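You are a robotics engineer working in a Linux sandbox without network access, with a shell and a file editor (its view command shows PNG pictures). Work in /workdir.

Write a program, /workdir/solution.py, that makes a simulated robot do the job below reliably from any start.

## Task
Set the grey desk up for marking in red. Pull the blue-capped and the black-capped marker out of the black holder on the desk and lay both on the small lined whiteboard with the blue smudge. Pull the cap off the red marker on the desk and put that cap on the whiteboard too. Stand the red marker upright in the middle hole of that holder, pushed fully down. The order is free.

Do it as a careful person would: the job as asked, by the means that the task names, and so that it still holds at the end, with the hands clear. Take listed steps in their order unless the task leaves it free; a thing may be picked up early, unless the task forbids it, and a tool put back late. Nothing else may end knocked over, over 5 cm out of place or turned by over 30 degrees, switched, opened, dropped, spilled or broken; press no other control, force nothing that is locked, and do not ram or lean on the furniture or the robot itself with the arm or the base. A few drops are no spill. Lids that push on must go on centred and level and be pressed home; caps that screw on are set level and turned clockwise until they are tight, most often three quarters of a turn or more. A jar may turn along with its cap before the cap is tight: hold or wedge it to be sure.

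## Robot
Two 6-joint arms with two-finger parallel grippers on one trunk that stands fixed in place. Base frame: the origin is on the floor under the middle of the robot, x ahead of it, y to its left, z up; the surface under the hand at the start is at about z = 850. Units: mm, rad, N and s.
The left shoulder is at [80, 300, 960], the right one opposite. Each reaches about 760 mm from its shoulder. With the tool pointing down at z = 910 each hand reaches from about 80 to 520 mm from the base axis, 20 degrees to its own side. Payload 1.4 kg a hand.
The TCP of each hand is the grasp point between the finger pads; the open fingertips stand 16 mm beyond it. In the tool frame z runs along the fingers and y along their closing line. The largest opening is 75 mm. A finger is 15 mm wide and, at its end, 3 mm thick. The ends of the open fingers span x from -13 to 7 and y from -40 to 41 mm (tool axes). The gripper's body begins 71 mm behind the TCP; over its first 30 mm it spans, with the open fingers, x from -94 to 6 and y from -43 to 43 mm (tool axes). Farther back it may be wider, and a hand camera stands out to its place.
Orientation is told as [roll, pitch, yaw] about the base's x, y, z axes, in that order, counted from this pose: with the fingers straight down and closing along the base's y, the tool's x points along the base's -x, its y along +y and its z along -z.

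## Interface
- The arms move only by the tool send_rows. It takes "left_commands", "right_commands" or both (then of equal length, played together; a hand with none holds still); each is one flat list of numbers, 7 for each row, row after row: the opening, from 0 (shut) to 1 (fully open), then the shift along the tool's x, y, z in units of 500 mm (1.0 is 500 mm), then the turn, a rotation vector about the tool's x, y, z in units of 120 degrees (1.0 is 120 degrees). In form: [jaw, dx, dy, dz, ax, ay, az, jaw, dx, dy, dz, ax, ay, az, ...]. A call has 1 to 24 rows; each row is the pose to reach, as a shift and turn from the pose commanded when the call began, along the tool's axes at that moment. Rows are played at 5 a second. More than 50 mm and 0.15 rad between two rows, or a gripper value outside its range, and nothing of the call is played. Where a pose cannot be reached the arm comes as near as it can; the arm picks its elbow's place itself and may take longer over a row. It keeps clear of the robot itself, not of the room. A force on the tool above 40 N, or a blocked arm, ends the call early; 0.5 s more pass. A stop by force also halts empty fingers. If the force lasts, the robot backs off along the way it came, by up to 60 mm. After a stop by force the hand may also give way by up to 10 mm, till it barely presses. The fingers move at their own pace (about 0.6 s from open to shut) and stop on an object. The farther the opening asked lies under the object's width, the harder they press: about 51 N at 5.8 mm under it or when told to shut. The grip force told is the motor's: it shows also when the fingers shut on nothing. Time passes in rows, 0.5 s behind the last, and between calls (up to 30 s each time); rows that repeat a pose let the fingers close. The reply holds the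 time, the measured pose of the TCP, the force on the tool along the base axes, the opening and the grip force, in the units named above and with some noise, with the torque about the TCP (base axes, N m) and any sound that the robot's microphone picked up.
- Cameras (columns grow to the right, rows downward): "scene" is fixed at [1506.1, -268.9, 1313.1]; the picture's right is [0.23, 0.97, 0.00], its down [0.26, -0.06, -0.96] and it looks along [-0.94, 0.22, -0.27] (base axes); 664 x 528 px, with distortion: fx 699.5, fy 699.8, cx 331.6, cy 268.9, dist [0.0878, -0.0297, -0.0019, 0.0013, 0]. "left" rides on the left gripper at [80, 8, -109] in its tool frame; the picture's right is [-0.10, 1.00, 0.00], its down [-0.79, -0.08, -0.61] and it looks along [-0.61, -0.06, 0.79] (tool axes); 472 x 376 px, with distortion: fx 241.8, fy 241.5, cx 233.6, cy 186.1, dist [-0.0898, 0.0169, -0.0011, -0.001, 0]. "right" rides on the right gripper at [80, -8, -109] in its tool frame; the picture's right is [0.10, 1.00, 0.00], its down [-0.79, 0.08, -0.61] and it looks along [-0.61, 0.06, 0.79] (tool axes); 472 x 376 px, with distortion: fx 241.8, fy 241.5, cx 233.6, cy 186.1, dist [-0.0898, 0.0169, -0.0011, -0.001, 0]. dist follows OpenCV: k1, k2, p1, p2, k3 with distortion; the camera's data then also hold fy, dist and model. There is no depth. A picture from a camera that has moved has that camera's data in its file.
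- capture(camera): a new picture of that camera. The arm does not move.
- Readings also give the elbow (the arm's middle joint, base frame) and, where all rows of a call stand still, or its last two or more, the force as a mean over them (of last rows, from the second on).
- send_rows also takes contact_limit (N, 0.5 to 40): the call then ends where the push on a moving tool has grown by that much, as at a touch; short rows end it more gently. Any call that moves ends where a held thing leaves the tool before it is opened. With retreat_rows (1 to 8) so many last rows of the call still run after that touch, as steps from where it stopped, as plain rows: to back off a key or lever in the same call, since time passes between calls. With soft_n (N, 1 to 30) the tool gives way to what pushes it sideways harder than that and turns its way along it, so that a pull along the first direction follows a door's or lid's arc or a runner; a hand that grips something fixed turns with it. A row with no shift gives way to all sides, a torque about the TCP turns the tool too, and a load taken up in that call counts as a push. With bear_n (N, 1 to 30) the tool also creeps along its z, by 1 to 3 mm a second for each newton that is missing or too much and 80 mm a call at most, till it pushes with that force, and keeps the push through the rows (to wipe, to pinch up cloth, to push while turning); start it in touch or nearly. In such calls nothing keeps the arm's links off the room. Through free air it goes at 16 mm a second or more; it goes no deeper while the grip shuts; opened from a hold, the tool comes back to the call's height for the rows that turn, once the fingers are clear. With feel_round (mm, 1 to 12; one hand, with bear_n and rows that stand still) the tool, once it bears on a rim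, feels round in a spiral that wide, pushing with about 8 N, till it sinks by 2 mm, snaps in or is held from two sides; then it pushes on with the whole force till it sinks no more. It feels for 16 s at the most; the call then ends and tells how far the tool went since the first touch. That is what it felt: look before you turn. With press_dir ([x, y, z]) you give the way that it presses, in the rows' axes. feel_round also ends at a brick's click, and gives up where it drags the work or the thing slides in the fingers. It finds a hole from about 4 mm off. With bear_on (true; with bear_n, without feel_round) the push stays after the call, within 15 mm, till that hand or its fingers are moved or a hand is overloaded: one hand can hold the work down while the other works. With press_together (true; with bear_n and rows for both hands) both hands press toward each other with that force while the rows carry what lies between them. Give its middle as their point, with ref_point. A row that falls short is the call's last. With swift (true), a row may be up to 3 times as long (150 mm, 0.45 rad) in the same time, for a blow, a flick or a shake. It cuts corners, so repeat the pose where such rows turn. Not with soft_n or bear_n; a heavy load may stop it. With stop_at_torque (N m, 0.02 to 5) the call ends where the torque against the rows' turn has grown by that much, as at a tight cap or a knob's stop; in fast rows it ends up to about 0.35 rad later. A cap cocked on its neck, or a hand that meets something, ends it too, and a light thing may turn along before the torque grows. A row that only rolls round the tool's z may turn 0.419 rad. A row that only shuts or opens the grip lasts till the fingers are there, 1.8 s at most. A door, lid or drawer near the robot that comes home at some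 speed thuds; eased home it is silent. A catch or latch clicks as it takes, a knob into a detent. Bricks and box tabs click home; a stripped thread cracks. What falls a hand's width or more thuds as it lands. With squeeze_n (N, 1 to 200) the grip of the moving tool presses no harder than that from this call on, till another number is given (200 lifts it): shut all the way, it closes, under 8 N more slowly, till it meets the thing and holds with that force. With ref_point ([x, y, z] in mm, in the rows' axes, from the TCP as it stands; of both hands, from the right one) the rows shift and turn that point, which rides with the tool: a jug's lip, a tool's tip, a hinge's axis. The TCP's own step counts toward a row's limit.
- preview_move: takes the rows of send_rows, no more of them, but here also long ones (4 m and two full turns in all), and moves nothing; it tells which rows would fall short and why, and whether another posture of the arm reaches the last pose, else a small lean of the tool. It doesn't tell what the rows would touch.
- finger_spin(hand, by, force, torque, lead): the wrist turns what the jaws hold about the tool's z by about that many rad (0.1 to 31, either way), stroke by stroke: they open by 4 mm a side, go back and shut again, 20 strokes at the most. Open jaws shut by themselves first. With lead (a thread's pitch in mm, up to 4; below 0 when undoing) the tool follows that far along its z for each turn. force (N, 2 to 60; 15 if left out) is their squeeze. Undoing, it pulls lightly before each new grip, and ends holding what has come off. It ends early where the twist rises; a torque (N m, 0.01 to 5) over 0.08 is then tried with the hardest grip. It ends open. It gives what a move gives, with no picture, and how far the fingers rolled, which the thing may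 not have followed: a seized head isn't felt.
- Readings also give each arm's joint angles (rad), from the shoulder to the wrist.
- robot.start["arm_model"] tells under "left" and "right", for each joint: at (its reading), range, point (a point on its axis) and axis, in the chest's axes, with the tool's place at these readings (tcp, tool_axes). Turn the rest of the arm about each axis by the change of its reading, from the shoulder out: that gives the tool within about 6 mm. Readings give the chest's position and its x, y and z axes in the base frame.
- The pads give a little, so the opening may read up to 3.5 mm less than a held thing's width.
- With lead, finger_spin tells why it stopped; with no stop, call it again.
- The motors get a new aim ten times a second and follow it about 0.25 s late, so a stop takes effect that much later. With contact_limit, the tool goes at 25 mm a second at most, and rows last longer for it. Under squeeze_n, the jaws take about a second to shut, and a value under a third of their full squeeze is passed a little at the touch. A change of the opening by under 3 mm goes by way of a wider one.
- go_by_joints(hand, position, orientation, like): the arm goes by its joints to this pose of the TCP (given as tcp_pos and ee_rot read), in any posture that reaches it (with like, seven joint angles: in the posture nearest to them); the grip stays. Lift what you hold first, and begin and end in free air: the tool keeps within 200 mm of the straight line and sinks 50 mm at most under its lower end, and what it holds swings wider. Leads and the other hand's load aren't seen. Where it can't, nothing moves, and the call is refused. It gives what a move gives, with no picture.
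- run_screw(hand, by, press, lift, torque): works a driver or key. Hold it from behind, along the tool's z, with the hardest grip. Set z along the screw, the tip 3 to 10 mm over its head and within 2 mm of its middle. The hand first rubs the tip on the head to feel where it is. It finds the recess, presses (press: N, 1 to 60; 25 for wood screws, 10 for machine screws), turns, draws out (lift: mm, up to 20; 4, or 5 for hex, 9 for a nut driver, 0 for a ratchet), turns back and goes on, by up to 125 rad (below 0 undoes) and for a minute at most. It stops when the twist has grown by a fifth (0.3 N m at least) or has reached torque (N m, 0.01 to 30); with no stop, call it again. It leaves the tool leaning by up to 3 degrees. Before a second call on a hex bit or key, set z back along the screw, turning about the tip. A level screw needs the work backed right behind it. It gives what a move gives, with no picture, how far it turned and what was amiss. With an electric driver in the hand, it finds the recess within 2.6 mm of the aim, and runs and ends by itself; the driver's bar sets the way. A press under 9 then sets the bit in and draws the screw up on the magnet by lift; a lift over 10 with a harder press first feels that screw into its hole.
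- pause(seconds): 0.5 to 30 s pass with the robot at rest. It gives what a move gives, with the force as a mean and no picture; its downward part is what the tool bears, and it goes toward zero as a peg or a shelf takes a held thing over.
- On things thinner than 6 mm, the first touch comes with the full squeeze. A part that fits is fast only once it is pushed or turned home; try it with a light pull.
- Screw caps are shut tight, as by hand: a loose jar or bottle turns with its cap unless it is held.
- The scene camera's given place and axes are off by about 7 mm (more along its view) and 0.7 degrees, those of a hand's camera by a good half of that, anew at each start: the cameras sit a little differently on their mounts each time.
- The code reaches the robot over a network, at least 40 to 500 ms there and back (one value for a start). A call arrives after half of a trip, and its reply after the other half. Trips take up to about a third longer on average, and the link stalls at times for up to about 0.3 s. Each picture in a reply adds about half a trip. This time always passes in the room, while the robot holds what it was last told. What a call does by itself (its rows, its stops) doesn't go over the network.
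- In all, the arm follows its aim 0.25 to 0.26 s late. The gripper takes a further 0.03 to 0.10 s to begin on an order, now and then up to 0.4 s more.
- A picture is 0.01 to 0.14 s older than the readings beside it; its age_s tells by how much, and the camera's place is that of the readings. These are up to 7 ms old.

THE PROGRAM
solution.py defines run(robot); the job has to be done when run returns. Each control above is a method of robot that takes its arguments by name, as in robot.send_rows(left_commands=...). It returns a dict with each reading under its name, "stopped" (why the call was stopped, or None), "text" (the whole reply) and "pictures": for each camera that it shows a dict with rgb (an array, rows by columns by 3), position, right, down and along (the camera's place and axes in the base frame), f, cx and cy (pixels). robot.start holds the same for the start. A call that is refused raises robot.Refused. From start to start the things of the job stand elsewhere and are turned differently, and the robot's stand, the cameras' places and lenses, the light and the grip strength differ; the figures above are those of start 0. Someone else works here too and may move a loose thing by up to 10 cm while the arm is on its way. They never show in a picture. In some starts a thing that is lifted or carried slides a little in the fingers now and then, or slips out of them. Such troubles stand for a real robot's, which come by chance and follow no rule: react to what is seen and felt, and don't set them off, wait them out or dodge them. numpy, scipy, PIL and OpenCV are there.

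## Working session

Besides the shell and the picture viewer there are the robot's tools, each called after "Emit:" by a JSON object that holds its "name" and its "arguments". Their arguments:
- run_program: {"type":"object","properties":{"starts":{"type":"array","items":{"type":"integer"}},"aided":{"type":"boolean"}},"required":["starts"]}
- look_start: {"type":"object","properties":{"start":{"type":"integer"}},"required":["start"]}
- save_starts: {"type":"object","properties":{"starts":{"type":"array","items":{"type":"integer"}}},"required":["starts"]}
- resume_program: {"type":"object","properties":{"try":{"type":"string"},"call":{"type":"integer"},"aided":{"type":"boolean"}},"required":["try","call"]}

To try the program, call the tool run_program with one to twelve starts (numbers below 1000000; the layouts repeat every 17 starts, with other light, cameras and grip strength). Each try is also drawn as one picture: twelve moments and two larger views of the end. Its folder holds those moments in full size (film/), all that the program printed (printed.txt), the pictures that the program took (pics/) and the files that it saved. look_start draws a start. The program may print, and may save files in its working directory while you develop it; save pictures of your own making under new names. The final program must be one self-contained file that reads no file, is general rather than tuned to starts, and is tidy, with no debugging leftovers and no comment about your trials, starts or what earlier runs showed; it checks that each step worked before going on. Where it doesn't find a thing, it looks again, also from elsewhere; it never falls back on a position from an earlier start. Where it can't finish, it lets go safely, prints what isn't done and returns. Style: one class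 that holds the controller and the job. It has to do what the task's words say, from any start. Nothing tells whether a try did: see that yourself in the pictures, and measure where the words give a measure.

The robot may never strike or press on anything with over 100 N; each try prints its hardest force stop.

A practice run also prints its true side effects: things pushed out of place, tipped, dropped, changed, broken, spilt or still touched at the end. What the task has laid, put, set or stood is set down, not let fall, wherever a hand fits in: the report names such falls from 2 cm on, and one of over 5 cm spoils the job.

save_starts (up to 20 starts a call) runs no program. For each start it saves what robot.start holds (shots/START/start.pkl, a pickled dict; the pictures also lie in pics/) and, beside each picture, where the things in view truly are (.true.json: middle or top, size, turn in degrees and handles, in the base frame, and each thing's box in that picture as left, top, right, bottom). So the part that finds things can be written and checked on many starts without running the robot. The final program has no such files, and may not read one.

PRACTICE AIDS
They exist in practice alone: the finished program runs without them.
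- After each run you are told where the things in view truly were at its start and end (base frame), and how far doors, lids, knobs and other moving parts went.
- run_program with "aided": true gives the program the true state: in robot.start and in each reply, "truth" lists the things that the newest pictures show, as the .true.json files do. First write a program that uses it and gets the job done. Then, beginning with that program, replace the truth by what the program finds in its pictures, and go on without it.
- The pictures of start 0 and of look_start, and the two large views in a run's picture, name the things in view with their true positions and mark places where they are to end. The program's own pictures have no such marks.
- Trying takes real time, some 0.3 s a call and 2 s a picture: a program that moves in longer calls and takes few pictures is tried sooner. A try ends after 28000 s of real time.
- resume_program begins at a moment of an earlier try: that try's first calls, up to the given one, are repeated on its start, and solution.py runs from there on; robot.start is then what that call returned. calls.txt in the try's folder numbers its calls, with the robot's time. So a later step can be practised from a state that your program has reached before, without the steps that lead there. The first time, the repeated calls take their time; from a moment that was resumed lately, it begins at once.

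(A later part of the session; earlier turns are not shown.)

```bash
cd /workdir; sed -n 1,480p dev/core.py
```

```text
"""Sets the desk up for marking in red.

The blue and the black marker go from the holder onto the whiteboard, the red marker's cap is pulled
off and laid beside them, and the red marker is stood in the holder's middle hole. Things are found
by fitting their outlines to the pictures; every grasp and the insertion are steered by sight.
A pose is a pair (origin, axes), the axes as columns. Units: mm, and degrees where not said otherwise.
"""
from itertools import product
from types import SimpleNamespace

import cv2
import numpy as np
from scipy.spatial.transform import Rotation

UP = np.array([0.0, 0.0, 1.0])
OTHER = {'left': 'right', 'right': 'left'}
DESK = 850.0

# The arms: the joints that move, their dead band (rad) and their stiffness (N mm / rad).
JOINTS = [0, 1, 3, 4, 5, 6]
DEAD_BAND = np.array([3.0, 11.0, 9.0, 8.0, 3.0, 3.5]) / 1000
STIFFNESS = np.array([80.0, 80.0, 80.0, 20.0, 20.0, 15.0]) * 1000
FULL_GAP = 75.0

# The gripper in the tool frame: a finger's outline and root (y from its inner face), the palm, the rest.
FINGER = np.array([[5.7, 24.4, -55.1], [4.5, 7.8, -11.7], [4.1, 3.1, 16.1], [3.3, 0.7, 16.8],
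                   [-8.7, 0.3, 15.0], [-43.4, 1.8, -25.6]])
FINGER_ROOT = np.array([[6.0, 27, -68], [-90, 27, -68], [-90, 2, -68]])
PALM = np.array(list(product((4.0, -43, -90), (-44, 0, 44), (-64, -100))))
WRIST_AND_CAMERA = np.array(list(product((-80.0, -8), (-35, 35), (-140, -190))) +
                            list(product((62.0, 98), (-24, 24), (-92, -128))) + [(35, 0, -110)])

# A marker, along its axis from the tail.
PLUG, BAND, CAP = (0.0, 14.0), (89.0, 96.0), (102.0, 142.0)
BARREL_R, CAP_R, NECK_R = 5.5, 6.5, 3.0
MIDDLE = 71.0

# The holder, about the mouth of its middle hole, and the whiteboard, about the middle of its top.
HOLDER_BOX = np.array([[-29.7, -54.0, -61.7], [29.7, 77.0, -0.2]])
HOLE_PITCH, HOLE_R, HOLE_DEPTH, HOLDER_TOP = 38.5, 7.0, 30.0, DESK + 62
BOARD_HALF, BOARD_TOP = np.array([150.0, 110.0]), DESK + 5


# ---------------------------------------------------------------- geometry

def unit(v):
    v = np.asarray(v, float)
    return v / np.maximum(np.linalg.norm(v, axis=-1, keepdims=True), 1e-9)


def turn(rotvec):
    return Rotation.from_rotvec(rotvec).as_matrix()


def rotvec_of(matrix):
    return Rotation.from_matrix(matrix).as_rotvec()


def angle_between(a, b):
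    return np.degrees(np.arccos(np.clip((unit(a) * unit(b)).sum(-1), -1, 1)))


def direction(bearing, dip=0.0):
    """The unit vector with this bearing about z that dips by `dip` below the level."""
    bearing, dip = np.radians(bearing), np.radians(dip)
    return np.stack(np.broadcast_arrays(np.cos(bearing) * np.cos(dip), np.sin(bearing) * np.cos(dip), -np.sin(dip)), -1)


def bearing_of(v):
    return np.degrees(np.arctan2(v[..., 1], v[..., 0]))


def facing(axis, towards):
    """Axes whose z is `axis` and whose x points as well as it can along `towards`."""
    y = unit(np.cross(axis, towards))
    return np.stack([np.cross(y, axis), y, np.broadcast_to(axis, y.shape)], -1)


def placed(points, origins, frames):
    """A model's points (m, 3) at one pose or at many."""
    return origins[..., None, :] + points @ np.swapaxes(frames, -1, -2)


def grip_at(along, depth, lean):
    """The pose in the tool frame of a marker gripped `along` from its middle, `depth` beyond the TCP."""
    axis = -np.array([np.cos(np.radians(lean)), 0, np.sin(np.radians(lean))])
    return depth * UP - along * axis, facing(axis, UP)


def hand_pose(grip, origin, axis, heading):
    """The tool's pose when a thing held at `grip` lies so and the fingers point about along `heading`."""
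    axes = facing(axis, heading) @ facing(grip[1][:, 2], UP).T
    return origin - axes @ grip[0], axes


def from_above(axis, roll):
    """The heading of fingers that come down on a lying thing, rolled about its axis."""
    roll = np.radians(roll)[..., None]
    return unit(np.cross(axis, UP)) * np.sin(roll) - UP * np.cos(roll)


def stood_off(pose, back, rise=0.0):
    return pose[0] - back * pose[1][..., 2] + rise * UP, pose[1]


def spine(thing):
    """Points along a marker's or the cap's axis, about its middle."""
    return np.outer(np.linspace(-1, 1, 7), UP) * (np.ptp(CAP) / 2 if thing == 'cap' else MIDDLE)


# ---------------------------------------------------------------- arms

def make_arm(start, hand):
    model, chest = start['arm_model'][hand], np.array(start['chest position'])
    at, limits, points, spins = (np.array(model[key], float)[JOINTS] for key in ('at', 'range', 'point', 'axis'))
    return SimpleNamespace(at=at, low=limits[:, 0] + 0.01, high=limits[:, 1] - 0.01, points=points + chest,
                           spins=unit(spins), tcp=model['tcp'] + chest, axes=np.array(model['tool_axes']).T)


def forward(arm, joints):
    """The tool's origin, axes and Jacobian at these joint angles (..., 6)."""
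    batch = joints.shape[:-1]
    steps = turn((arm.spins * (joints - arm.at)[..., None]).reshape(-1, 3)).reshape(*batch, 6, 3, 3)
    axes, shift, points, spins = np.broadcast_to(np.eye(3), (*batch, 3, 3)), np.zeros((*batch, 3)), [], []
    for i in range(6):
        points.append(axes @ arm.points[i] + shift)
        spins.append(axes @ arm.spins[i])
        axes = axes @ steps[..., i, :, :]
        shift = points[-1] - axes @ arm.points[i]
    origin, points, spins = axes @ arm.tcp + shift, np.stack(points, -2), np.stack(spins, -2)
    columns = np.concatenate([np.cross(spins, origin[..., None, :] - points), spins], -1)
    return origin, axes @ arm.axes, np.swapaxes(columns, -1, -2)


def inverse(arm, pose, seed=None):
    """The joint angles that come nearest to one tool pose or to many, and by how much they miss."""
    origins, frames = pose[0].reshape(-1, 3), pose[1].reshape(-1, 3, 3)
    joints = np.tile(arm.at if seed is None else seed, (len(origins), 1))
    weights = np.array([1, 1, 1, 200, 200, 200.0])
    for _ in range(40):
        origin, axes, jacobian = forward(arm, joints)
        error = np.c_[origins - origin, rotvec_of(frames @ np.swapaxes(axes, 1, 2))] * weights
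        if np.abs(error).max() < 0.02:
            break
        across = np.swapaxes(jacobian, 1, 2) * weights
        step = np.linalg.solve(across @ np.swapaxes(across, 1, 2) + 50 * np.eye(6), across @ error[..., None])[..., 0]
        joints = np.clip(joints + step / np.maximum(2 * np.abs(step).max(1, keepdims=True), 1), arm.low, arm.high)
    return joints.reshape(*pose[0].shape[:-1], 6), np.linalg.norm(error, axis=1).reshape(pose[0].shape[:-1])


# ---------------------------------------------------------------- pictures

def make_view(picture):
    """A picture with its camera, and the maps in which colours (tint) and their edges are looked for."""
    rgb = picture['rgb'].astype(np.float32)
    grey = rgb.mean(2)
    plain = (grey > 70) & (rgb.max(2) < 250) & (np.ptp(rgb, axis=2) < 0.3 * grey)
    if plain.sum() > 500:
        rgb /= np.median(rgb[plain] / grey[plain][:, None], 0)
    r, g, b = cv2.split(cv2.GaussianBlur(rgb, (0, 0), 0.6))
    grey = (r + g + b) / 3
    light = grey / max(float(np.percentile(grey, 85)), 1.0)
    red = np.clip(((r - np.maximum(g, b) - np.abs(g - b)) / (r + 15) - 0.1) / 0.2, 0, 1)
    blue = np.clip(((b - np.maximum(r, g) - np.abs(r - g)) / (b + 15) - 0.2) / 0.2, 0, 1)
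    black = np.clip((0.5 - light) / 0.2, 0, 1) * (1 - np.maximum(red, blue))
    first, _, second = np.linalg.svd([picture['right'], picture['down'], picture['along']])
    eye = np.array(picture['position'], float)
    return SimpleNamespace(
        eye=eye, pivot=eye, axes=first @ second, lens=[float(picture[key]) for key in ('f', 'fy', 'cx', 'cy')],
        dist=[float(k) for k in picture['dist']], free=np.ones(grey.shape, np.uint8), light=light, tilt=0.7,
        rgb=picture['rgb'],  # DBG
        tint={'red': red, 'blue': blue, 'black': black},
        edge={'red': r - (g + b) / 2, 'blue': b - (r + g) / 2, 'black': -grey, 'white': grey,
              'hole': -60 * np.log(grey + 8)})


def in_frame(view, origin, axes):
    """The same view, told in the frame with this origin and these axes."""
    return SimpleNamespace(**{**vars(view), 'eye': (view.eye - origin) @ axes,
                              'pivot': (view.pivot - origin) @ axes, 'axes': view.axes @ axes})


def pixels(view, points):
    """Where points (..., 3) show in a view."""
    seen = (points - view.eye.astype(points.dtype)) @ view.axes.T.astype(points.dtype)
    depth = np.maximum(seen[..., 2], 1.0)
    x, y = np.clip(seen[..., 0] / depth, -1.6, 1.6), np.clip(seen[..., 1] / depth, -1.6, 1.6)
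    (fx, fy, cx, cy), (k1, k2, p1, p2, k3) = view.lens, view.dist
    r2 = x * x + y * y
    gain = 1 + r2 * (k1 + r2 * (k2 + r2 * k3)) + 2 * (p1 * y + p2 * x)
    return np.stack([fx * (x * gain + p2 * r2) + cx, fy * (y * gain + p1 * r2) + cy], -1)


def sample(image, uv):
    return cv2.remap(image, uv.astype(np.float32), None, cv2.INTER_LINEAR, borderMode=cv2.BORDER_REPLICATE)


def masked(view, image):
    """The image with NaN on its border and where the gripper hides it."""
    image = np.where(view.free > 0, image, np.float32(np.nan))
    image[[0, -1]] = image[:, [0, -1]] = np.nan
    return image


def probe(view, image, points, origins, frames):
    """Samples an image at a model's points, for many poses of the model."""
    return sample(image, pixels(view, placed(np.float32(points), np.float32(origins), np.float32(frames))))


def hide_gripper(view, gap):
    """Marks the pixels that the gripper covers, in a view told in the tool frame."""
    finger = np.vstack([FINGER, FINGER_ROOT]) + [0, gap / 2, 0]
    parts = [finger[corners] * [1, side, 1] for side in (1, -1) for corners in ([1, 2, 3, 4, 5], [0, 1, 5, 6, 7, 8])]
    for part in parts + [PALM]:
        cv2.fillConvexPoly(view.free, cv2.convexHull(np.int32(np.round(pixels(view, part)))), 0)
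    view.free[:] = cv2.erode(view.free, np.ones((3, 3), np.uint8))


# ---------------------------------------------------------------- finding things roughly

def search(score, prior, spread, count=30000):
    """The best-scoring pose within `spread` (shift, then turn) of the prior: the best tries are kept and varied."""
    random = np.random.default_rng(0)
    spread = np.asarray(spread, float)
    tries = random.uniform(-1, 1, (count, 6)) * spread
    jitter = np.minimum(spread / 3, [8, 8, 8, 5, 5, 8])
    for shrink in (1, 0.7, 0.5, 0.35, 0.2, 0.1):
        origins = prior[0] + tries[:, :3]
        frames = Rotation.from_euler('zyx', tries[:, :2:-1], degrees=True).as_matrix() @ prior[1]
        marks = np.concatenate([score(origins[i:i + 20000], frames[i:i + 20000]) for i in range(0, len(tries), 20000)])
        order = np.argsort(-marks * (1 - 0.015 * ((tries / np.maximum(spread, 1e-6)) ** 2).sum(1)))
        kept = tries[order[:int(200 * shrink)]]
        varied = np.repeat(kept, 30, 0) + random.normal(size=(30 * len(kept), 6)) * jitter * shrink
        tries = np.vstack([kept, np.clip(varied, -spread, spread)])
    return (origins[order[0]], frames[order[0]]), float(marks[order[0]])


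def marker_score(view, colour, parts):
    """Scores poses (0 to 1) by how well a marker's stripes show there. Parts: plug, barrel, neck, cap."""
    def spots(lengths, across=(0,), near=4.5):
        return [[near, y, length] for length in lengths for y in across]

    patches = {
        'plug': [(spots((3, 7, 11), (-2, 2)), True, 1.5), (spots((18, 22)), False, 1),
                 (spots((4, 10), (-10, 10), 0) + spots([-8], near=0), False, 1)],
        'barrel': [(spots((45, 58, 71, 84), (-2.5, 2.5)), False, 1.5), (spots([92.5], (-2, 2)), True, 1),
                   (spots([99], (-2, 2)), False, 0.7)],
        'neck': [(spots((110, 116, 122), near=2), True, 1),
                 (spots((112, 120), (-6, 6), 0) + spots([138], (-2, 2)), False, 1)],
        'cap': [(spots((106, 116, 127, 138), (-3.5, 3.5)), True, 2), (spots((110, 134), (-11.5, 11.5), 0), False, 1),
                (spots([151], near=0), False, 0.5)]}
    groups = [group for part in parts for group in patches[part]]
    if 'barrel' not in parts:
        groups.append((spots((93, 88), near=0), False, 0.7))
    middle = middle_of(parts) * UP
    points = np.array([spot for group in groups for spot in group[0]]) - middle
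    anchors = np.array([np.mean(group[0], 0) * UP for group in groups if group[1]]) - middle
    image = masked(view, view.tint[colour])

    def score(origins, frames):
        marks = np.zeros(len(origins))
        likely = (probe(view, image, anchors, origins, frames) > 0.3).any(1)
        if likely.any():
            origins = origins[likely]
            values = probe(view, image, points, origins, facing(frames[likely, :, 2], view.eye - origins))
            total = 0
            for (_, coloured, weight), part in zip(groups, np.split(values, np.cumsum([len(g[0]) for g in groups]), 1)):
                part = np.nan_to_num(part if coloured else 1 - part, nan=0.35 if coloured else 0.8)
                total = total + weight * np.log(0.05 + 0.95 * part.mean(1))
            marks[likely] = np.exp(total / sum(group[2] for group in groups))
        return marks
    return score


def middle_of(parts):
    """Where along a marker the origin of its model lies: a cap alone has its own."""
    return MIDDLE if 'barrel' in parts else sum(CAP) / 2


def holder_score(view):
    """Scores poses by how well a dark box on a lighter ground fills the holder's silhouette."""
    middle, half = HOLDER_BOX.mean(0), np.ptp(HOLDER_BOX, axis=0) / 2
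    rims = [(*order, a, b) for order in ((0, 1, 2), (1, 2, 0), (2, 0, 1)) for a in (-1, 1) for b in (-1, 1)]
    points = np.zeros((len(rims), 3, 2, 3))
    for spots, (along, first, second, a, b) in zip(points, rims):
        spots[..., along] = half[along] * np.array([[-0.75], [0], [0.75]])
        spots[..., first], spots[..., second] = a * (half[first] + [-3, 3]), b * (half[second] + [-3, 3])
    points = points.reshape(-1, 3) + middle
    image = masked(view, view.light + 0.08)

    def score(origins, frames):
        inside, outside = np.moveaxis(probe(view, image, points, origins, frames).reshape(-1, len(rims), 3, 2), -1, 0)
        step = np.clip((0.85 - inside) / 0.3, 0, 1) * (0.2 + 0.8 * np.clip((outside / inside - 1.05) / 0.5, 0, 1))
        eye = np.einsum('ni,nij->nj', view.eye - origins, frames) - middle
        outer = np.stack([(a * eye[:, i] > half[i]) != (b * eye[:, j] > half[j]) for _, i, j, a, b in rims], 1)
        return (np.nan_to_num(step, nan=0.4).mean(2) * outer).sum(1) / np.maximum(outer.sum(1), 1)
    return score


def board_score(view):
    """Scores poses by how well a bright rectangle with a blue smudge in its middle shows there."""
    spots = np.vstack([direction(np.arange(0, 360, 45)) * radius for radius in (7, 18, 85)])
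    rim = np.array([[*np.roll([side * (BOARD_HALF[k] + off), share * BOARD_HALF[1 - k]], k), 0] for k, side, share, off
                    in product((0, 1), (-1, 1), np.linspace(-0.85, 0.85, 5), (-7, 2, 7))])
    bluish = view.edge['blue'] / (view.edge['white'] + 30) * np.clip((view.light - 0.3) / 0.2, 0, 1)
    bluish, bright = masked(view, cv2.GaussianBlur(bluish, (0, 0), 2)), masked(view, np.log(view.light + 0.15))

    def score(origins, frames):
        blue = probe(view, bluish, spots, origins, frames)
        around = np.clip(np.nan_to_num(blue[:, 16:]), -0.05, 0.1).mean(1, keepdims=True)
        smudge = np.nan_to_num(np.clip((blue[:, :16] - around) / 0.1, 0, 1), nan=0.4).mean(1)
        light = probe(view, bright, rim, origins, frames).reshape(len(origins), -1, 3)
        step = np.nan_to_num(np.clip((light[..., 0] - light[..., 1:].min(2)) / 0.08, 0, 1), nan=0.3).mean(1)
        return (0.05 + 0.95 * smudge) ** 0.35 * (0.05 + 0.95 * step) ** 0.65
    return score


# ---------------------------------------------------------------- fitting outlines

def stroke(corners, channel, count, swell=1.0):
    """Edge samples (point, tangent, channel, swell) along a polyline that has `channel` high on its left.

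    `swell` tells how much blur pushes such an edge outward; 0 marks an edge of either sign.
    """
    corners = np.asarray(corners, float)
    return [(a + (b - a) * (i + 0.5) / count, unit(b - a), channel, swell)
            for a, b in zip(corners, corners[1:]) for i in range(count)]


def finger_outline(_):
    side = FINGER + [0, FULL_GAP / 2, 0]
    return [edge for corners in (side, side[::-1] * [1, -1, 1]) for a, b in zip(corners, corners[1:])
            for edge in stroke([a, b], 'black', int(np.clip(np.linalg.norm(a - b) / 3, 3, 12)))]


def marker_outline(colour, parts):
    """The outline of these parts of a marker, as a function of the eye's place in the marker's frame."""
    middle = middle_of(parts)

    def outline(eye):
        level = eye[2] + middle

        def sides(low, high, radius, count, channel=colour, swell=3.0):
            return (stroke([[0, radius, low], [0, radius, high]], channel, count, swell) +
                    stroke([[0, -radius, high], [0, -radius, low]], channel, count, swell))

        def rim(at, radius, coloured_above, end=False):
            arc = direction(np.linspace(-40, 40, 6) * (1 if coloured_above else -1)) * radius
            far_side = end and (level < at) == coloured_above
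            return stroke(arc * [-1 if far_side else 1, 1, 1] + at * UP, colour, 1)

        edges = []
        if 'plug' in parts:
            edges += sides(PLUG[0] + 2, PLUG[1] - 2, BARREL_R - 0.2, 7)
            edges += rim(PLUG[0], BARREL_R, True, end=True) + rim(PLUG[1], BARREL_R, False)
        if 'barrel' in parts:
            edges += sides(BAND[0] + 1.5, BAND[1] - 1.5, BARREL_R, 4)
            edges += rim(BAND[0], BARREL_R, True) + rim(BAND[1], BARREL_R, False)
        if 'barrel' in parts and 'plug' not in parts:
            edges += sides(45, BAND[0] - 3, BARREL_R, 6, 'white', 0)
        if 'neck' in parts:
            edges += sides(CAP[0] + 5, CAP[0] + 16, NECK_R, 4)
        if 'cap' in parts:
            alone = 'barrel' not in parts
            edges += sides(CAP[0] + 3, CAP[1] - 3, CAP_R, 8) + rim(CAP[1], CAP_R - 0.5, False, end=True)
            edges += rim(CAP[0], CAP_R if alone or level > CAP[0] else BARREL_R, True, end=alone)
        spin = facing(UP, eye)
        return [(spin @ (point - middle * UP), spin @ tangent, *rest) for point, tangent, *rest in edges]
    return outline


def holder_outline(eye):
    """The holder's silhouette and the rims of its holes."""
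    corners = np.array(list(product(*HOLDER_BOX.T)))
    rays = (corners - eye) @ facing(unit(HOLDER_BOX.mean(0) - eye), UP + 1e-3)
    hull = cv2.convexHull(np.float32(rays[:, :2] / np.maximum(rays[:, 2:], 1)), returnPoints=False).ravel()[::-1]
    edges = []
    for a, b in zip(corners[hull], corners[np.roll(hull, -1)]):
        edges += stroke([a + 0.04 * (b - a), b + 0.04 * (a - b)], 'black', int(np.linalg.norm(b - a) / 6))
    for y in (-HOLE_PITCH, 0, HOLE_PITCH):
        edges += stroke(direction(np.linspace(0, 360, 21)) * HOLE_R + [0, y, 0], 'hole', 1, 0.5)
    return edges


def board_outline(_):
    return stroke(np.c_[[[1, 1], [-1, 1], [-1, -1], [1, -1], [1, 1]] * BOARD_HALF, np.zeros(5)], 'white', 16)


def find_edges(view, outline, pose, reach):
    """Looks across each sample of an outline, `reach` pixels to either side, for the step in the picture."""
    points, tangents, channels, swells = map(np.array, zip(*outline((view.eye - pose[0]) @ pose[1])))
    uv = pixels(view, placed(points, *pose))
    along = unit(pixels(view, placed(points + tangents, *pose)) - uv)
    out = along[:, ::-1] * [-1, 1]
    steps = np.arange(-reach - 1.5, reach + 1.51, 0.5)
    lines = uv[:, None] + out[:, None] * steps[:, None]
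    profile = np.zeros(lines.shape[:2])
    for name in set(channels):
        mine = channels == name
        profile[mine] = sum(sample(view.edge[name], lines[mine] + k * along[mine, None]) for k in (-1, 0, 1)) / 3
    drop, steps = profile[:, :-4] - profile[:, 4:], steps[2:-2]
    drop = np.where(swells[:, None] == 0, np.abs(drop), drop)
    peak = (drop[:, 1:-1] >= drop[:, :-2]) & (drop[:, 1:-1] >= drop[:, 2:])
    merit = peak * np.sqrt(np.maximum(drop[:, 1:-1], 0)) * np.exp(-0.7 * (steps[1:-1] / reach) ** 2)
    best = merit.argmax(1) + 1
    before, top, after = (drop[np.arange(len(points)), best + k] for k in (-1, 0, 1))
    shift = steps[best] + np.clip(0.25 * (after - before) / np.maximum(2 * top - before - after, 1e-3), -0.25, 0.25)
    found = uv + out * shift[:, None]
    clear = np.isfinite(sample(masked(view, view.light), np.stack([uv - 2 * out, uv + 2 * out, found], 1))).all(1)
    strength = np.clip((top - 3) / 25, 0, 1) * (merit.max(1) > 0) * clear
    return SimpleNamespace(points=points, found=found, out=out, strength=strength, clear=clear, swells=swells)


def fit_edges(views, outline, starts, prior, sigma, slack=0.0, reaches=(4, 3, 2.5, 2, 1.5, 1.5)):
    """Refines a pose so that the outline lies on the pictures' edges, from a rough pose in each view.

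    `prior` and `sigma` hold the pose where the pictures tell little. With `slack`, the views share an
    unknown turn about their pivots (`skew`), and each has a little play of its own. `match` is the
    share of the outline that the last view shows.
    """
    origin, axes = starts[-1]
    own = np.r_[np.radians([0.1 * slack] * 3), [0.2 * slack] * 3, 0.3]
    sigma = np.r_[sigma[:3], np.radians(sigma[3:]), np.radians([slack] * 3), np.tile(own, len(views))] + 1e-5
    shared, play = np.zeros(3), np.zeros((len(views), 7))

    def as_seen(i):
        skew = turn(shared + play[i, :3])
        return views[i].pivot + skew @ (origin - views[i].pivot) + play[i, 3:6], skew @ axes

    for reach in reaches:
        seen = [find_edges(view, outline, pose, reach) for view, pose in zip(views, starts)]
        for _ in range(4):
            rows, misses, weights = [], [], []
            for i, (view, edges) in enumerate(zip(views, seen)):
                pose = as_seen(i)
                points = placed(edges.points, *pose)
                uv = pixels(view, points)
                slope = np.stack([((pixels(view, points + d / 10) - uv) * edges.out).sum(1) * 10 for d in np.eye(3)], 1)
                swing = np.cross(points - view.pivot, slope)
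                mine = np.zeros((len(points), len(views), 7))
                mine[:, i] = np.c_[swing, slope, edges.swells]
                rows.append(np.c_[slope, np.cross(points - pose[0], slope), swing, mine.reshape(len(points), -1)])
                misses.append(((edges.found - uv) * edges.out).sum(1) - play[i, 6] * edges.swells)
                weights.append(edges.strength / (1 + (2 * misses[-1] / reach) ** 2) ** 2)
            match = weights[-1].sum() / max(seen[-1].clear.sum(), 15)
            rows, misses, weights = np.vstack(rows), np.concatenate(misses), np.concatenate(weights) / 0.6 ** 2
            pull = np.r_[prior[0] - origin, rotvec_of(prior[1] @ axes.T), -shared, -play.ravel()]
            step = np.linalg.solve(rows.T @ (rows * weights[:, None]) + np.diag(sigma ** -2.0),
                                   rows.T @ (weights * misses) + pull / sigma ** 2)
            origin, axes = origin + step[:3], turn(step[3:6]) @ axes
            shared, play = shared + step[6:9], play + step[9:].reshape(-1, 7)
        starts = [as_seen(i) for i in range(len(views))]
    DEBUG.fit(views, outline, starts, seen, match)  # DBG
    return SimpleNamespace(pose=(origin, axes), skew=turn(shared), seen=starts, match=match)


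def level(pose, height):
    """The same place and heading, flat at this height."""
    return np.r_[pose[0][:2], height], facing(UP, pose[1][:, 0])


def see_holder(view, near, reach, yaw):
    """The holder's pose in a view, within `reach` and `yaw` of `near`; None if it doesn't show there."""
    loose = 1.5 * view.tilt
    pose, mark = search(holder_score(view), near, [*reach, 12 + 2 * loose, loose, loose, yaw],
                        int(20000 + reach[0] * reach[1] * yaw / 50))
    reverse = pose[0] + 2 * HOLDER_BOX[:, 1].mean() * pose[1][:, 1], pose[1] * [-1, -1, 1]
    fits = [fit_edges([view], holder_outline, [start], level(start, HOLDER_TOP), [99, 99, 12, view.tilt, view.tilt, 30],
                      reaches=(5, 4, 3, 2.5, 2, 1.5, 1.5)) for start in [pose] + [reverse] * (yaw >= 90)]
    best = max(fits, key=lambda fit: fit.match)
    DEBUG.say('holder', mark, [f.match for f in fits], best.pose[0], bearing_of(best.pose[1][:, 0]))  # DBG
    return best.pose if mark > 0.6 and best.match > 0.42 else None


def see_board(view, near, reach, yaw):
    """The whiteboard's pose in a view, within `reach` and `yaw` of `near`; None if it doesn't show there."""
    loose = 1.5 * view.tilt
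    pose, mark = search(board_score(view), near, [*reach, 12 + 2 * loose, loose, loose, yaw],
                        int(20000 + reach[0] * reach[1] * yaw / 50))
    fit = fit_edges([view], board_outline, [pose], level(pose, BOARD_TOP), [99, 99, 12, view.tilt, view.tilt, 30],
```

```bash
cd /workdir; sed -n 480,860p dev/core.py
```

```text
    fit = fit_edges([view], board_outline, [pose], level(pose, BOARD_TOP), [99, 99, 12, view.tilt, view.tilt, 30],
                    reaches=(6, 4, 3, 2, 2))
    DEBUG.say('board', mark, fit.match, fit.pose[0], bearing_of(fit.pose[1][:, 0]))  # DBG
    return fit.pose if mark > 0.6 and fit.match > 0.35 else None


def board_margin(board, points):
    """How far the outermost of the points (..., m, 3) lies inside the whiteboard's rim."""
    return (BOARD_HALF - np.abs((points - board[0]) @ board[1])[..., :2]).min((-1, -2))


# ---------------------------------------------------------------- the controller and the job

class DeskSetter:
    """Moves the arms, keeps track of the things and does the job. A step that goes wrong raises RuntimeError."""

    def __init__(self, robot):
        self.robot, self.reading = robot, robot.start
        self.arms = {hand: make_arm(robot.start, hand) for hand in OTHER}
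        self.gap = dict.fromkeys(OTHER, FULL_GAP)
        self.held, self.grip, self.mount = dict.fromkeys(OTHER), {}, {}
        self.parked = set()
        self.holder = self.board = None
        self.scene_shift = np.zeros(3)
        self.holes, self.laid, self.last_seen = {}, {}, {}
        self.capped = True
        for hand in OTHER:
            self.forget_aim(hand)

    # ------------------------------------------------------------ moving

    def pose(self, hand):
        axes = Rotation.from_euler('xyz', self.reading[hand + '_ee_rot']).as_matrix() * [-1, 1, -1]
        return np.array(self.reading[hand + '_tcp_pos'], float), axes

    def joints(self, hand):
        return inverse(self.arms[hand], self.pose(hand), np.array(self.reading[hand + '_joint angles'])[JOINTS])[0]

    def forget_aim(self, hand):
        """Takes the arm to be aimed where it is. It rests at aim - bias - DEAD_BAND * drag."""
        arm = self.arms[hand]
        arm.aim, arm.bias, arm.drag = self.joints(hand), np.zeros(6), np.zeros(6)

    def play(self, paths):
        """Sends each hand's joint aims as rows, and checks that they ran and that nothing was dropped."""
        for first in range(0, max(map(len, paths.values())), 24):
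            commands = {}
            for hand, path in paths.items():
                arm, aims = self.arms[hand], path[first:first + 24]
                (origin, axes, _), (origins, frames, _) = forward(arm, arm.aim), forward(arm, aims)
                rows = np.c_[np.full(len(aims), self.gap[hand] / FULL_GAP), (origins - origin) @ axes / 500,
                             np.degrees(rotvec_of(axes.T @ frames)) / 120]
                commands[hand + '_commands'] = rows.ravel().tolist()
            self.reading = self.robot.send_rows(**commands)
            halted = self.reading['stopped'] or 'out of reach' in self.reading['text']
            for hand, path in paths.items():
                arm = self.arms[hand]
                self.parked.discard(hand)
                for aim in path[first:first + 24]:
                    arm.aim, arm.drag = aim, np.clip(arm.drag + (aim - arm.aim) / DEAD_BAND, -1, 1)
                if halted:
                    self.forget_aim(hand)
            self.check_held()
            if halted:
                raise RuntimeError(f'a move ended early ({self.reading["stopped"] or "out of reach"})')

    def check_held(self):
        lost = [hand for hand in OTHER if self.held[hand] and self.reading[hand + '_finger_gap'] < 5]
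        names = ' and '.join(self.held[hand] for hand in lost)
        for hand in lost:
            self.last_seen[self.held[hand]], self.held[hand] = self.pose(hand)[0], None
        if lost:
            raise RuntimeError(f'{names} slipped out of the fingers')

    def follow(self, hand, path, loaded=False):
        """Moves through these joint angles, aiming past each by the joints' dead band."""
        arm, aims = self.arms[hand], []
        drag, before = arm.drag, self.joints(hand)
        for joints in path:
            drag, before = np.clip(drag + (joints - before) / 0.001, -1, 1), joints
            aims.append(np.clip(joints + arm.bias + DEAD_BAND * drag, arm.low, arm.high))
        self.play({hand: self.spaced(hand, [arm.aim] + aims, 45, 0.14)})
        if not loaded:
            arm.bias = np.clip(arm.aim - self.joints(hand) - DEAD_BAND * arm.drag, -0.04, 0.04)

    def spaced(self, hand, path, shift, angle):
        """The path after its first point, filled in so that no step is longer than `shift` and `angle` (rad)."""
        steps = []
        for a, b in zip(path, path[1:]):
            origins, frames, _ = forward(self.arms[hand], np.linspace(a, b, 9))
            longest = max(np.linalg.norm(np.diff(origins, axis=0), axis=1).max() / shift,
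                          np.linalg.norm(rotvec_of(frames[1:] @ np.swapaxes(frames[:-1], 1, 2)), axis=1).max() / angle)
            steps.extend(np.linspace(a, b, int(8 * longest) + 2)[1:])
        return np.array(steps)

    def steer(self, hand, goal, step=15.0, within=None, loaded=False):
        """Moves the tool straight to a pose; with `within`, corrects until it rests that near."""
        for _ in range(3):
            origin, axes = self.pose(hand)
            swing = rotvec_of(goal[1] @ axes.T)
            count = int(max(np.linalg.norm(goal[0] - origin) / step, np.linalg.norm(swing) / 0.08)) + 1
            shares = np.linspace(0, 1, count + 1)[1:, None]
            path, misses = inverse(self.arms[hand], (origin + shares * (goal[0] - origin), turn(shares * swing) @ axes),
                                   self.joints(hand))
            if misses.max() > 25:
                raise RuntimeError(f'the {hand} hand cannot reach there')
            self.follow(hand, path, loaded)
            DEBUG.say('steer', hand, goal[0], 'err', self.pose(hand)[0] - goal[0], misses.max())  # DBG
            if within is None or np.linalg.norm(self.pose(hand)[0] - goal[0]) < within:
                break

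    def travel(self, hand, goal):
        """Moves the tool to a pose by the joints, on the shortest of many routes that keeps clear of things."""
        arm, start = self.arms[hand], self.joints(hand)
        end, miss = inverse(arm, goal)
        if miss > 25:
            raise RuntimeError(f'the {hand} hand cannot reach there')
        random = np.random.default_rng(0)
        detours = random.normal(size=(150, 1, 6)) * [0.15, 0.3, 0.3, 0.3, 0.1, 0] * np.linspace(0, 1.3, 150)[:, None, None]
        shares = np.linspace(0, 1, 21)[:, None]
        bulge = np.sin(np.pi * shares) ** random.uniform(0.5, 1.5, (150, 1, 1))
        routes = np.clip(start + shares * (end - start) + detours * bulge, arm.low, arm.high)
        origins, frames, _ = forward(arm, routes)
        desk, things = self.clearance(hand, origins, frames)
        length = np.linalg.norm(np.diff(origins, axis=1), axis=2).sum(1) + 100 * np.abs(detours).sum((1, 2))
        crowding = np.maximum(30 - desk, 0) ** 2 + 2 * np.maximum(35 - things, 0) ** 2
        best = np.argmin(length + 0.5 * crowding.sum(1))
        count = len(self.spaced(hand, [start, end], 28, 0.11)) + int(np.abs(detours[best]).sum() * 6) + 1
        eased = np.linspace(0, 1, count + 1)[1:]
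        eased -= np.sin(2 * np.pi * eased) / (2 * np.pi) * 0.3
        self.follow(hand, np.stack([np.interp(eased, shares[:, 0], joint) for joint in routes[best].T], 1))
        DEBUG.say('travel', hand, goal[0], 'err', self.pose(hand)[0] - goal[0], 'route', best, desk[best].min(), things[best].min())  # DBG

    def touch_down(self, hand, most):
        """Lowers the tool in short steps until it no longer follows; tells whether that was within `most`."""
        origin, axes = self.pose(hand)
        for depth in np.arange(4, most + 4, 4):
            self.steer(hand, (origin - depth * UP, axes), step=3, loaded=True)
            if self.pose(hand)[0][2] > origin[2] - depth + 4.5:
                return True
        return False

    def pushing(self, hand, force):
        """How far the joints must be aimed past where they are for the tool to push with this force."""
        return force @ forward(self.arms[hand], self.joints(hand))[2][:3] / STIFFNESS

    def set_gap(self, hand, gap):
        if gap > 0:
            self.held[hand] = None
        if gap != self.gap[hand]:
            self.gap[hand], parked = gap, self.parked & {hand}
            self.play({hand: np.tile(self.arms[hand].aim, (2, 1))})
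            self.parked |= parked

    def seize(self, hand, thing, grip):
        self.set_gap(hand, 0)
        gap = self.reading[hand + '_finger_gap']
        if not 7 < gap < 16:
            self.set_gap(hand, 35)
            raise RuntimeError(f'the fingers missed {thing} (gap {gap:.0f} mm)')
        self.held[hand], self.grip[hand] = thing, grip

    # ------------------------------------------------------------ planning

    def body(self, hand):
        """Points on the hand and on what it holds, in the tool frame."""
        finger = np.vstack([FINGER, FINGER_ROOT, (FINGER[0] + FINGER[1]) / 2]) + [0, max(self.gap[hand], 12) / 2, 0]
        load = [placed(spine(self.held[hand]), *self.grip[hand])] if self.held[hand] else []
        return np.vstack([finger, finger * [1, -1, 1], PALM, WRIST_AND_CAMERA] + load)

    def clearance(self, hand, origins, frames, ignore=None):
        """How far the hand at these poses is above the desk, and from the holder, its markers and the other hand."""
        points = placed(self.body(hand), origins, frames)
        other = placed(self.body(OTHER[hand]), *self.pose(OTHER[hand]))
        squares = (points ** 2).sum(-1)[..., None] - 2 * points @ other.T + (other ** 2).sum(1)
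        gaps = [np.sqrt(np.maximum(squares.min(-1), 0)) - 15]
        if self.holder is not None:
            local = (points - self.holder[0]) @ self.holder[1]
            pens = [np.array([[-8, y - 8, 0], [8, y + 8, CAP[1] - HOLE_DEPTH]])
                    for thing, y in self.holes.items() if thing != ignore]
            for box in [HOLDER_BOX] + pens:
                beyond = np.maximum(box[0] - local, local - box[1])
                gaps.append(np.linalg.norm(np.maximum(beyond, 0), axis=-1) + np.minimum(beyond.max(-1), 0))
        return points[..., 2].min(-1) - BOARD_TOP, np.min(gaps, 0).min(-1)

    def choose(self, hand, poses, cost, stand_offs=((0, 0),), room=20.0, ignore=None):
        """Which of the tool poses is best, given its cost, reach and room at each stand-off; None if none will do."""
        arm, cost = self.arms[hand], np.array(cost, float)
        for back, rise in stand_offs:
            pose = stood_off(poses, back, rise)
            joints, misses = inverse(arm, pose)
            spare = np.minimum(joints - arm.low - [0, 0, 0.25, 0, 0, 0], arm.high - joints).min(1)
            desk, things = self.clearance(hand, *pose, ignore)
            cost += 300 * np.maximum(0.15 - spare, 0) + 2 * np.maximum(room - things, 0)
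            cost[(misses > 1) | (spare < 0.02) | (things < 2) | (desk < -15)] = np.inf
        return int(np.argmin(cost)) if np.isfinite(cost).any() else None

    def bearing(self, hand, points):
        return bearing_of(points - self.arms[hand].points[0])

    def park(self, hand):
        if hand not in self.parked:
            side = np.sign(self.arms[hand].points[0][1])
            spots = np.array(list(product((440.0, 400, 350), (300 * side, 350 * side), DESK + np.array([130, 180, 230]))))
            frames = np.tile(facing(direction(0, 35), -UP), (len(spots), 1, 1))
            best = self.choose(hand, (spots, frames), np.abs(spots - spots[0]).sum(1) / 5, room=70) or 0
            self.travel(hand, (spots[best], frames[best]))
            self.parked.add(hand)

    def aim_camera(self, hand, spot, distance, dips, swings=(0, -20, 20, -40, 40), aim=17):
        """Turns the hand's camera on a spot, `aim` off the fingers' line; tells whether it could."""
        dip, swing = np.array(list(product(dips, swings)), float).T
        bearing = self.bearing(hand, spot) + swing
        frames = facing(direction(bearing, dip + aim), direction(bearing, dip + aim + 90))
        origins = spot - distance * direction(bearing, dip) - frames @ self.mount[hand][0]
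        best = self.choose(hand, (origins, frames), np.abs(dip - dips[0]) + np.abs(swing - swings[0]) / 2, room=45)
        if best is not None:
            self.travel(hand, (origins[best], frames[best]))
        return best is not None

    # ------------------------------------------------------------ looking

    def calibrate(self, hand):
        """Finds where the hand's camera truly sits from the outline of the open fingers."""
        picture, fits = self.reading['pictures'][hand], []
        for attempt in range(2):
            if attempt:
                self.steer(hand, stood_off(self.pose(hand), 0, 30))
                picture = self.robot.capture(camera=hand)['pictures'][hand]
            view, nominal = in_frame(make_view(picture), *self.pose(hand)), (np.zeros(3), np.eye(3))
            fit = fit_edges([view], finger_outline, [nominal], nominal, [4, 3, 4, 0.3, 0.3, 0.3],
                            reaches=(16, 12, 8, 5, 3, 2, 1.5))
            fits.append((fit.match, in_frame(view, *fit.pose)))
            if fit.match > 0.55:
                break
        view = max(fits, key=lambda entry: entry[0])[1]
        self.mount[hand] = view.eye, view.axes
        DEBUG.say('mount', hand, view.eye, fit.match)  # DBG

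    def look(self, camera):
        """A new view from a camera, told in the base frame."""
        view = make_view(self.robot.capture(camera=camera)['pictures'][camera])
        if camera == 'scene':
            return in_frame(view, -self.scene_shift, np.eye(3))
        (view.eye, view.axes), view.pivot, view.tilt = self.mount[camera], np.zeros(3), 3.5
        hide_gripper(view, self.reading[camera + '_finger_gap'])
        origin, axes = self.pose(camera)
        return in_frame(view, -origin @ axes, axes.T)

    def survey(self, first):
        """Yields (spot, view) from the empty hands over the desk, beginning at a spot and going outward."""
        first = np.r_[first[:2], DESK]
        grid = [np.array(spot) for spot in product((430.0, 600), (-330, -110, 110, 330), [DESK])]
        for i, spot in enumerate([first] + sorted(grid, key=lambda spot: np.linalg.norm(spot - first))):
            nearer = 'left' if spot[1] > 0 else 'right'
            for hand in [hand for hand in (nearer, OTHER[nearer]) if not self.held[hand]][:2 if i == 0 else 1]:
                self.park(OTHER[hand])
                self.set_gap(hand, FULL_GAP)
                if self.aim_camera(hand, spot, 320, (62, 54, 46, 38, 70)):
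                    yield spot, self.look(hand)

    def locate(self, see, known, height, name):
        """Finds the holder or the whiteboard: where it was, anywhere in the scene, then with the hands' cameras."""
        middle = (np.array([520.0, 0, height]), np.eye(3) if known is None else known[1])
        scene = self.look('scene')
        pose = (known and see(scene, known, (25, 25), 8)) or see(scene, middle, (250, 430), 90)
        views = self.survey((known or middle)[0])
        while pose is None:
            spot, view = next(views, (None, None))
            if view is None:
                raise RuntimeError(f'the {name} was not found')
            pose = see(view, (np.r_[spot[:2], height], middle[1]), (160, 220), 90)
        return level(pose, height), pose

    def find_holder(self):
        self.holder, seen = self.locate(see_holder, self.holder, HOLDER_TOP, 'holder')
        return seen

    def find_board(self):
        self.board = self.locate(see_board, self.board, BOARD_TOP, 'whiteboard')[0]

    def model(self, thing, standing=False):
        """The colour of a thing and which parts of a marker show on it."""
        if thing == 'cap':
            return 'red', ['cap']
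        return thing, ['plug'] * (not standing) + ['barrel', 'neck' if thing == 'red' and not self.capped else 'cap']

    def in_hole(self, y, holder=None):
        origin, axes = holder or self.holder
        return origin + axes @ [0, y, MIDDLE - HOLE_DEPTH], axes

    def find_standing(self, thing):
        """Notes in which hole of the holder a marker stands, if in any."""
        def views():
            yield self.holder[0], self.look('scene')
            if thing not in self.last_seen:
                yield from self.survey(self.holder[0])

        for _, (_, view) in zip(range(3), views()):
            holder = see_holder(view, self.holder, (35, 35), 10)
            if holder:
                score = marker_score(view, *self.model(thing, standing=True))
                marks = {y: search(score, self.in_hole(y, holder), [6, 6, 5, 5, 5, 0], 2000)[1]
                         for y in (-HOLE_PITCH, 0.0, HOLE_PITCH)}
                DEBUG.say('standing', thing, list(marks.values()))  # DBG
                if max(marks.values()) > 0.65:
                    self.holes[thing] = max(marks, key=marks.get)
                    return
        self.holes.pop(thing, None)

    def see_lying(self, view, thing, spot, reach):
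        """The pose of a marker or the cap that lies within `reach` of a spot, or None."""
        model, flat = self.model(thing), facing(direction(0), UP)
        pose, mark = search(marker_score(view, *model), (np.r_[spot[:2], DESK + 9], flat), [*reach, 22, 6, 6, 180],
                            int(15 * reach[0] * reach[1]))
        prior = np.r_[pose[0][:2], DESK + 9], facing(unit(pose[1][:, 2] * [1, 1, 0]), UP)
        fit = fit_edges([view], marker_outline(*model), [pose], prior, [99, 99, 6, 2, 2, 30], slack=view.tilt)
        DEBUG.say('lying', thing, mark, fit.match, fit.pose[0], fit.pose[1][:, 2])  # DBG
        return fit if mark > 0.75 and fit.match > 0.35 else None

    def find_lying(self, thing):
        """Looks over the desk for a thing; gives its pose and whether it lies well on the whiteboard."""
        near = self.last_seen.get(thing, self.holder[0] - 70 * direction(0))
        for spot, view in self.survey(near):
            fit = self.see_lying(view, thing, spot, (180, 240))
            if fit:
                self.last_seen[thing] = fit.pose[0]
                over = thing != 'red' and self.board and board_margin(self.board, fit.pose[0][None]) > -40
                board = over and see_board(view, self.board, (50, 50), 12)
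                return fit.pose, bool(board) and board_margin(board, placed(spine(thing), *fit.seen[0])) > 3
        raise RuntimeError(f'{thing} was not found')

    def check_grip(self, hand):
        """Looks how the held thing sits in the fingers now."""
        view, model = in_frame(self.look(hand), *self.pose(hand)), self.model(self.held[hand])
        known = self.grip[hand][0] * [1, 0, 1], facing(unit(self.grip[hand][1][:, 2] * [1, 0, 1]), UP)
        pose, mark = search(marker_score(view, *model), known, [30, 1, 12, 0, 30, 1.5])
        fit = fit_edges([view], marker_outline(*model), [pose], known, [20, 0.7, 6, 1, 12, 1])
        DEBUG.say('grip', self.held[hand], mark, fit.match, fit.pose[0], fit.pose[1][:, 2], 'was', known[0], known[1][:, 2])  # DBG
        if mark > 0.55 and fit.match > 0.3:
            self.grip[hand] = fit.pose

    def close_in(self, hand, model, pose, heading, grip, stand_offs, spread, sigma):
        """Brings the open fingers round a marker, with a look at each stand-off.

        Gives the marker's pose and the tool's pose for the grip.
        """
        views, starts, prior, skew = [], [], pose, np.eye(3)
        goal = hand_pose(grip, pose[0], pose[1][:, 2], heading)
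        for back, rise in stand_offs:
            if views:
                self.steer(hand, stood_off(goal, back, rise))
            else:
                self.travel(hand, stood_off(goal, back, rise))
            view = self.look(hand)
            expected = view.pivot + skew @ (pose[0] - view.pivot), skew @ pose[1]
            start, mark = search(marker_score(view, *model), expected, [14, 14, 10, 6, 6, 6] if views else spread)
            views, starts = views + [view], starts + [start]
            fit = fit_edges(views, marker_outline(*model), starts, prior, sigma, slack=view.tilt)
            DEBUG.say('close_in', model[0], mark, fit.match, fit.pose[0], fit.pose[1][:, 2], 'skew', np.degrees(rotvec_of(fit.skew)))  # DBG
            if mark < 0.65 or fit.match < 0.25:
                raise RuntimeError(f'{model[0]} is not where it was seen')
            pose, skew, starts = fit.pose, fit.skew, fit.seen
            origin, axes = hand_pose(grip, pose[0], pose[1][:, 2], heading)
            goal = origin, skew @ axes
        return pose, goal

    # ------------------------------------------------------------ taking and laying

    def pull(self, thing, hands):
        """Pulls a marker straight up out of the holder, gripping it from the side."""
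        grip, stand_offs = grip_at(15, 5, 5), ((100, 65), (45, 0), (0, 0))
        pose = self.in_hole(self.holes[thing])
        swings = np.arange(-60, 61, 10.0)
        for hand in hands:
            self.park(OTHER[hand])
            self.set_gap(hand, 42)
            headings = direction(self.bearing(hand, pose[0]) + swings)
            best = self.choose(hand, hand_pose(grip, pose[0], UP, headings), np.abs(swings) / 2,
                               stand_offs + ((0, 55),), ignore=thing)
            if best is not None:
```

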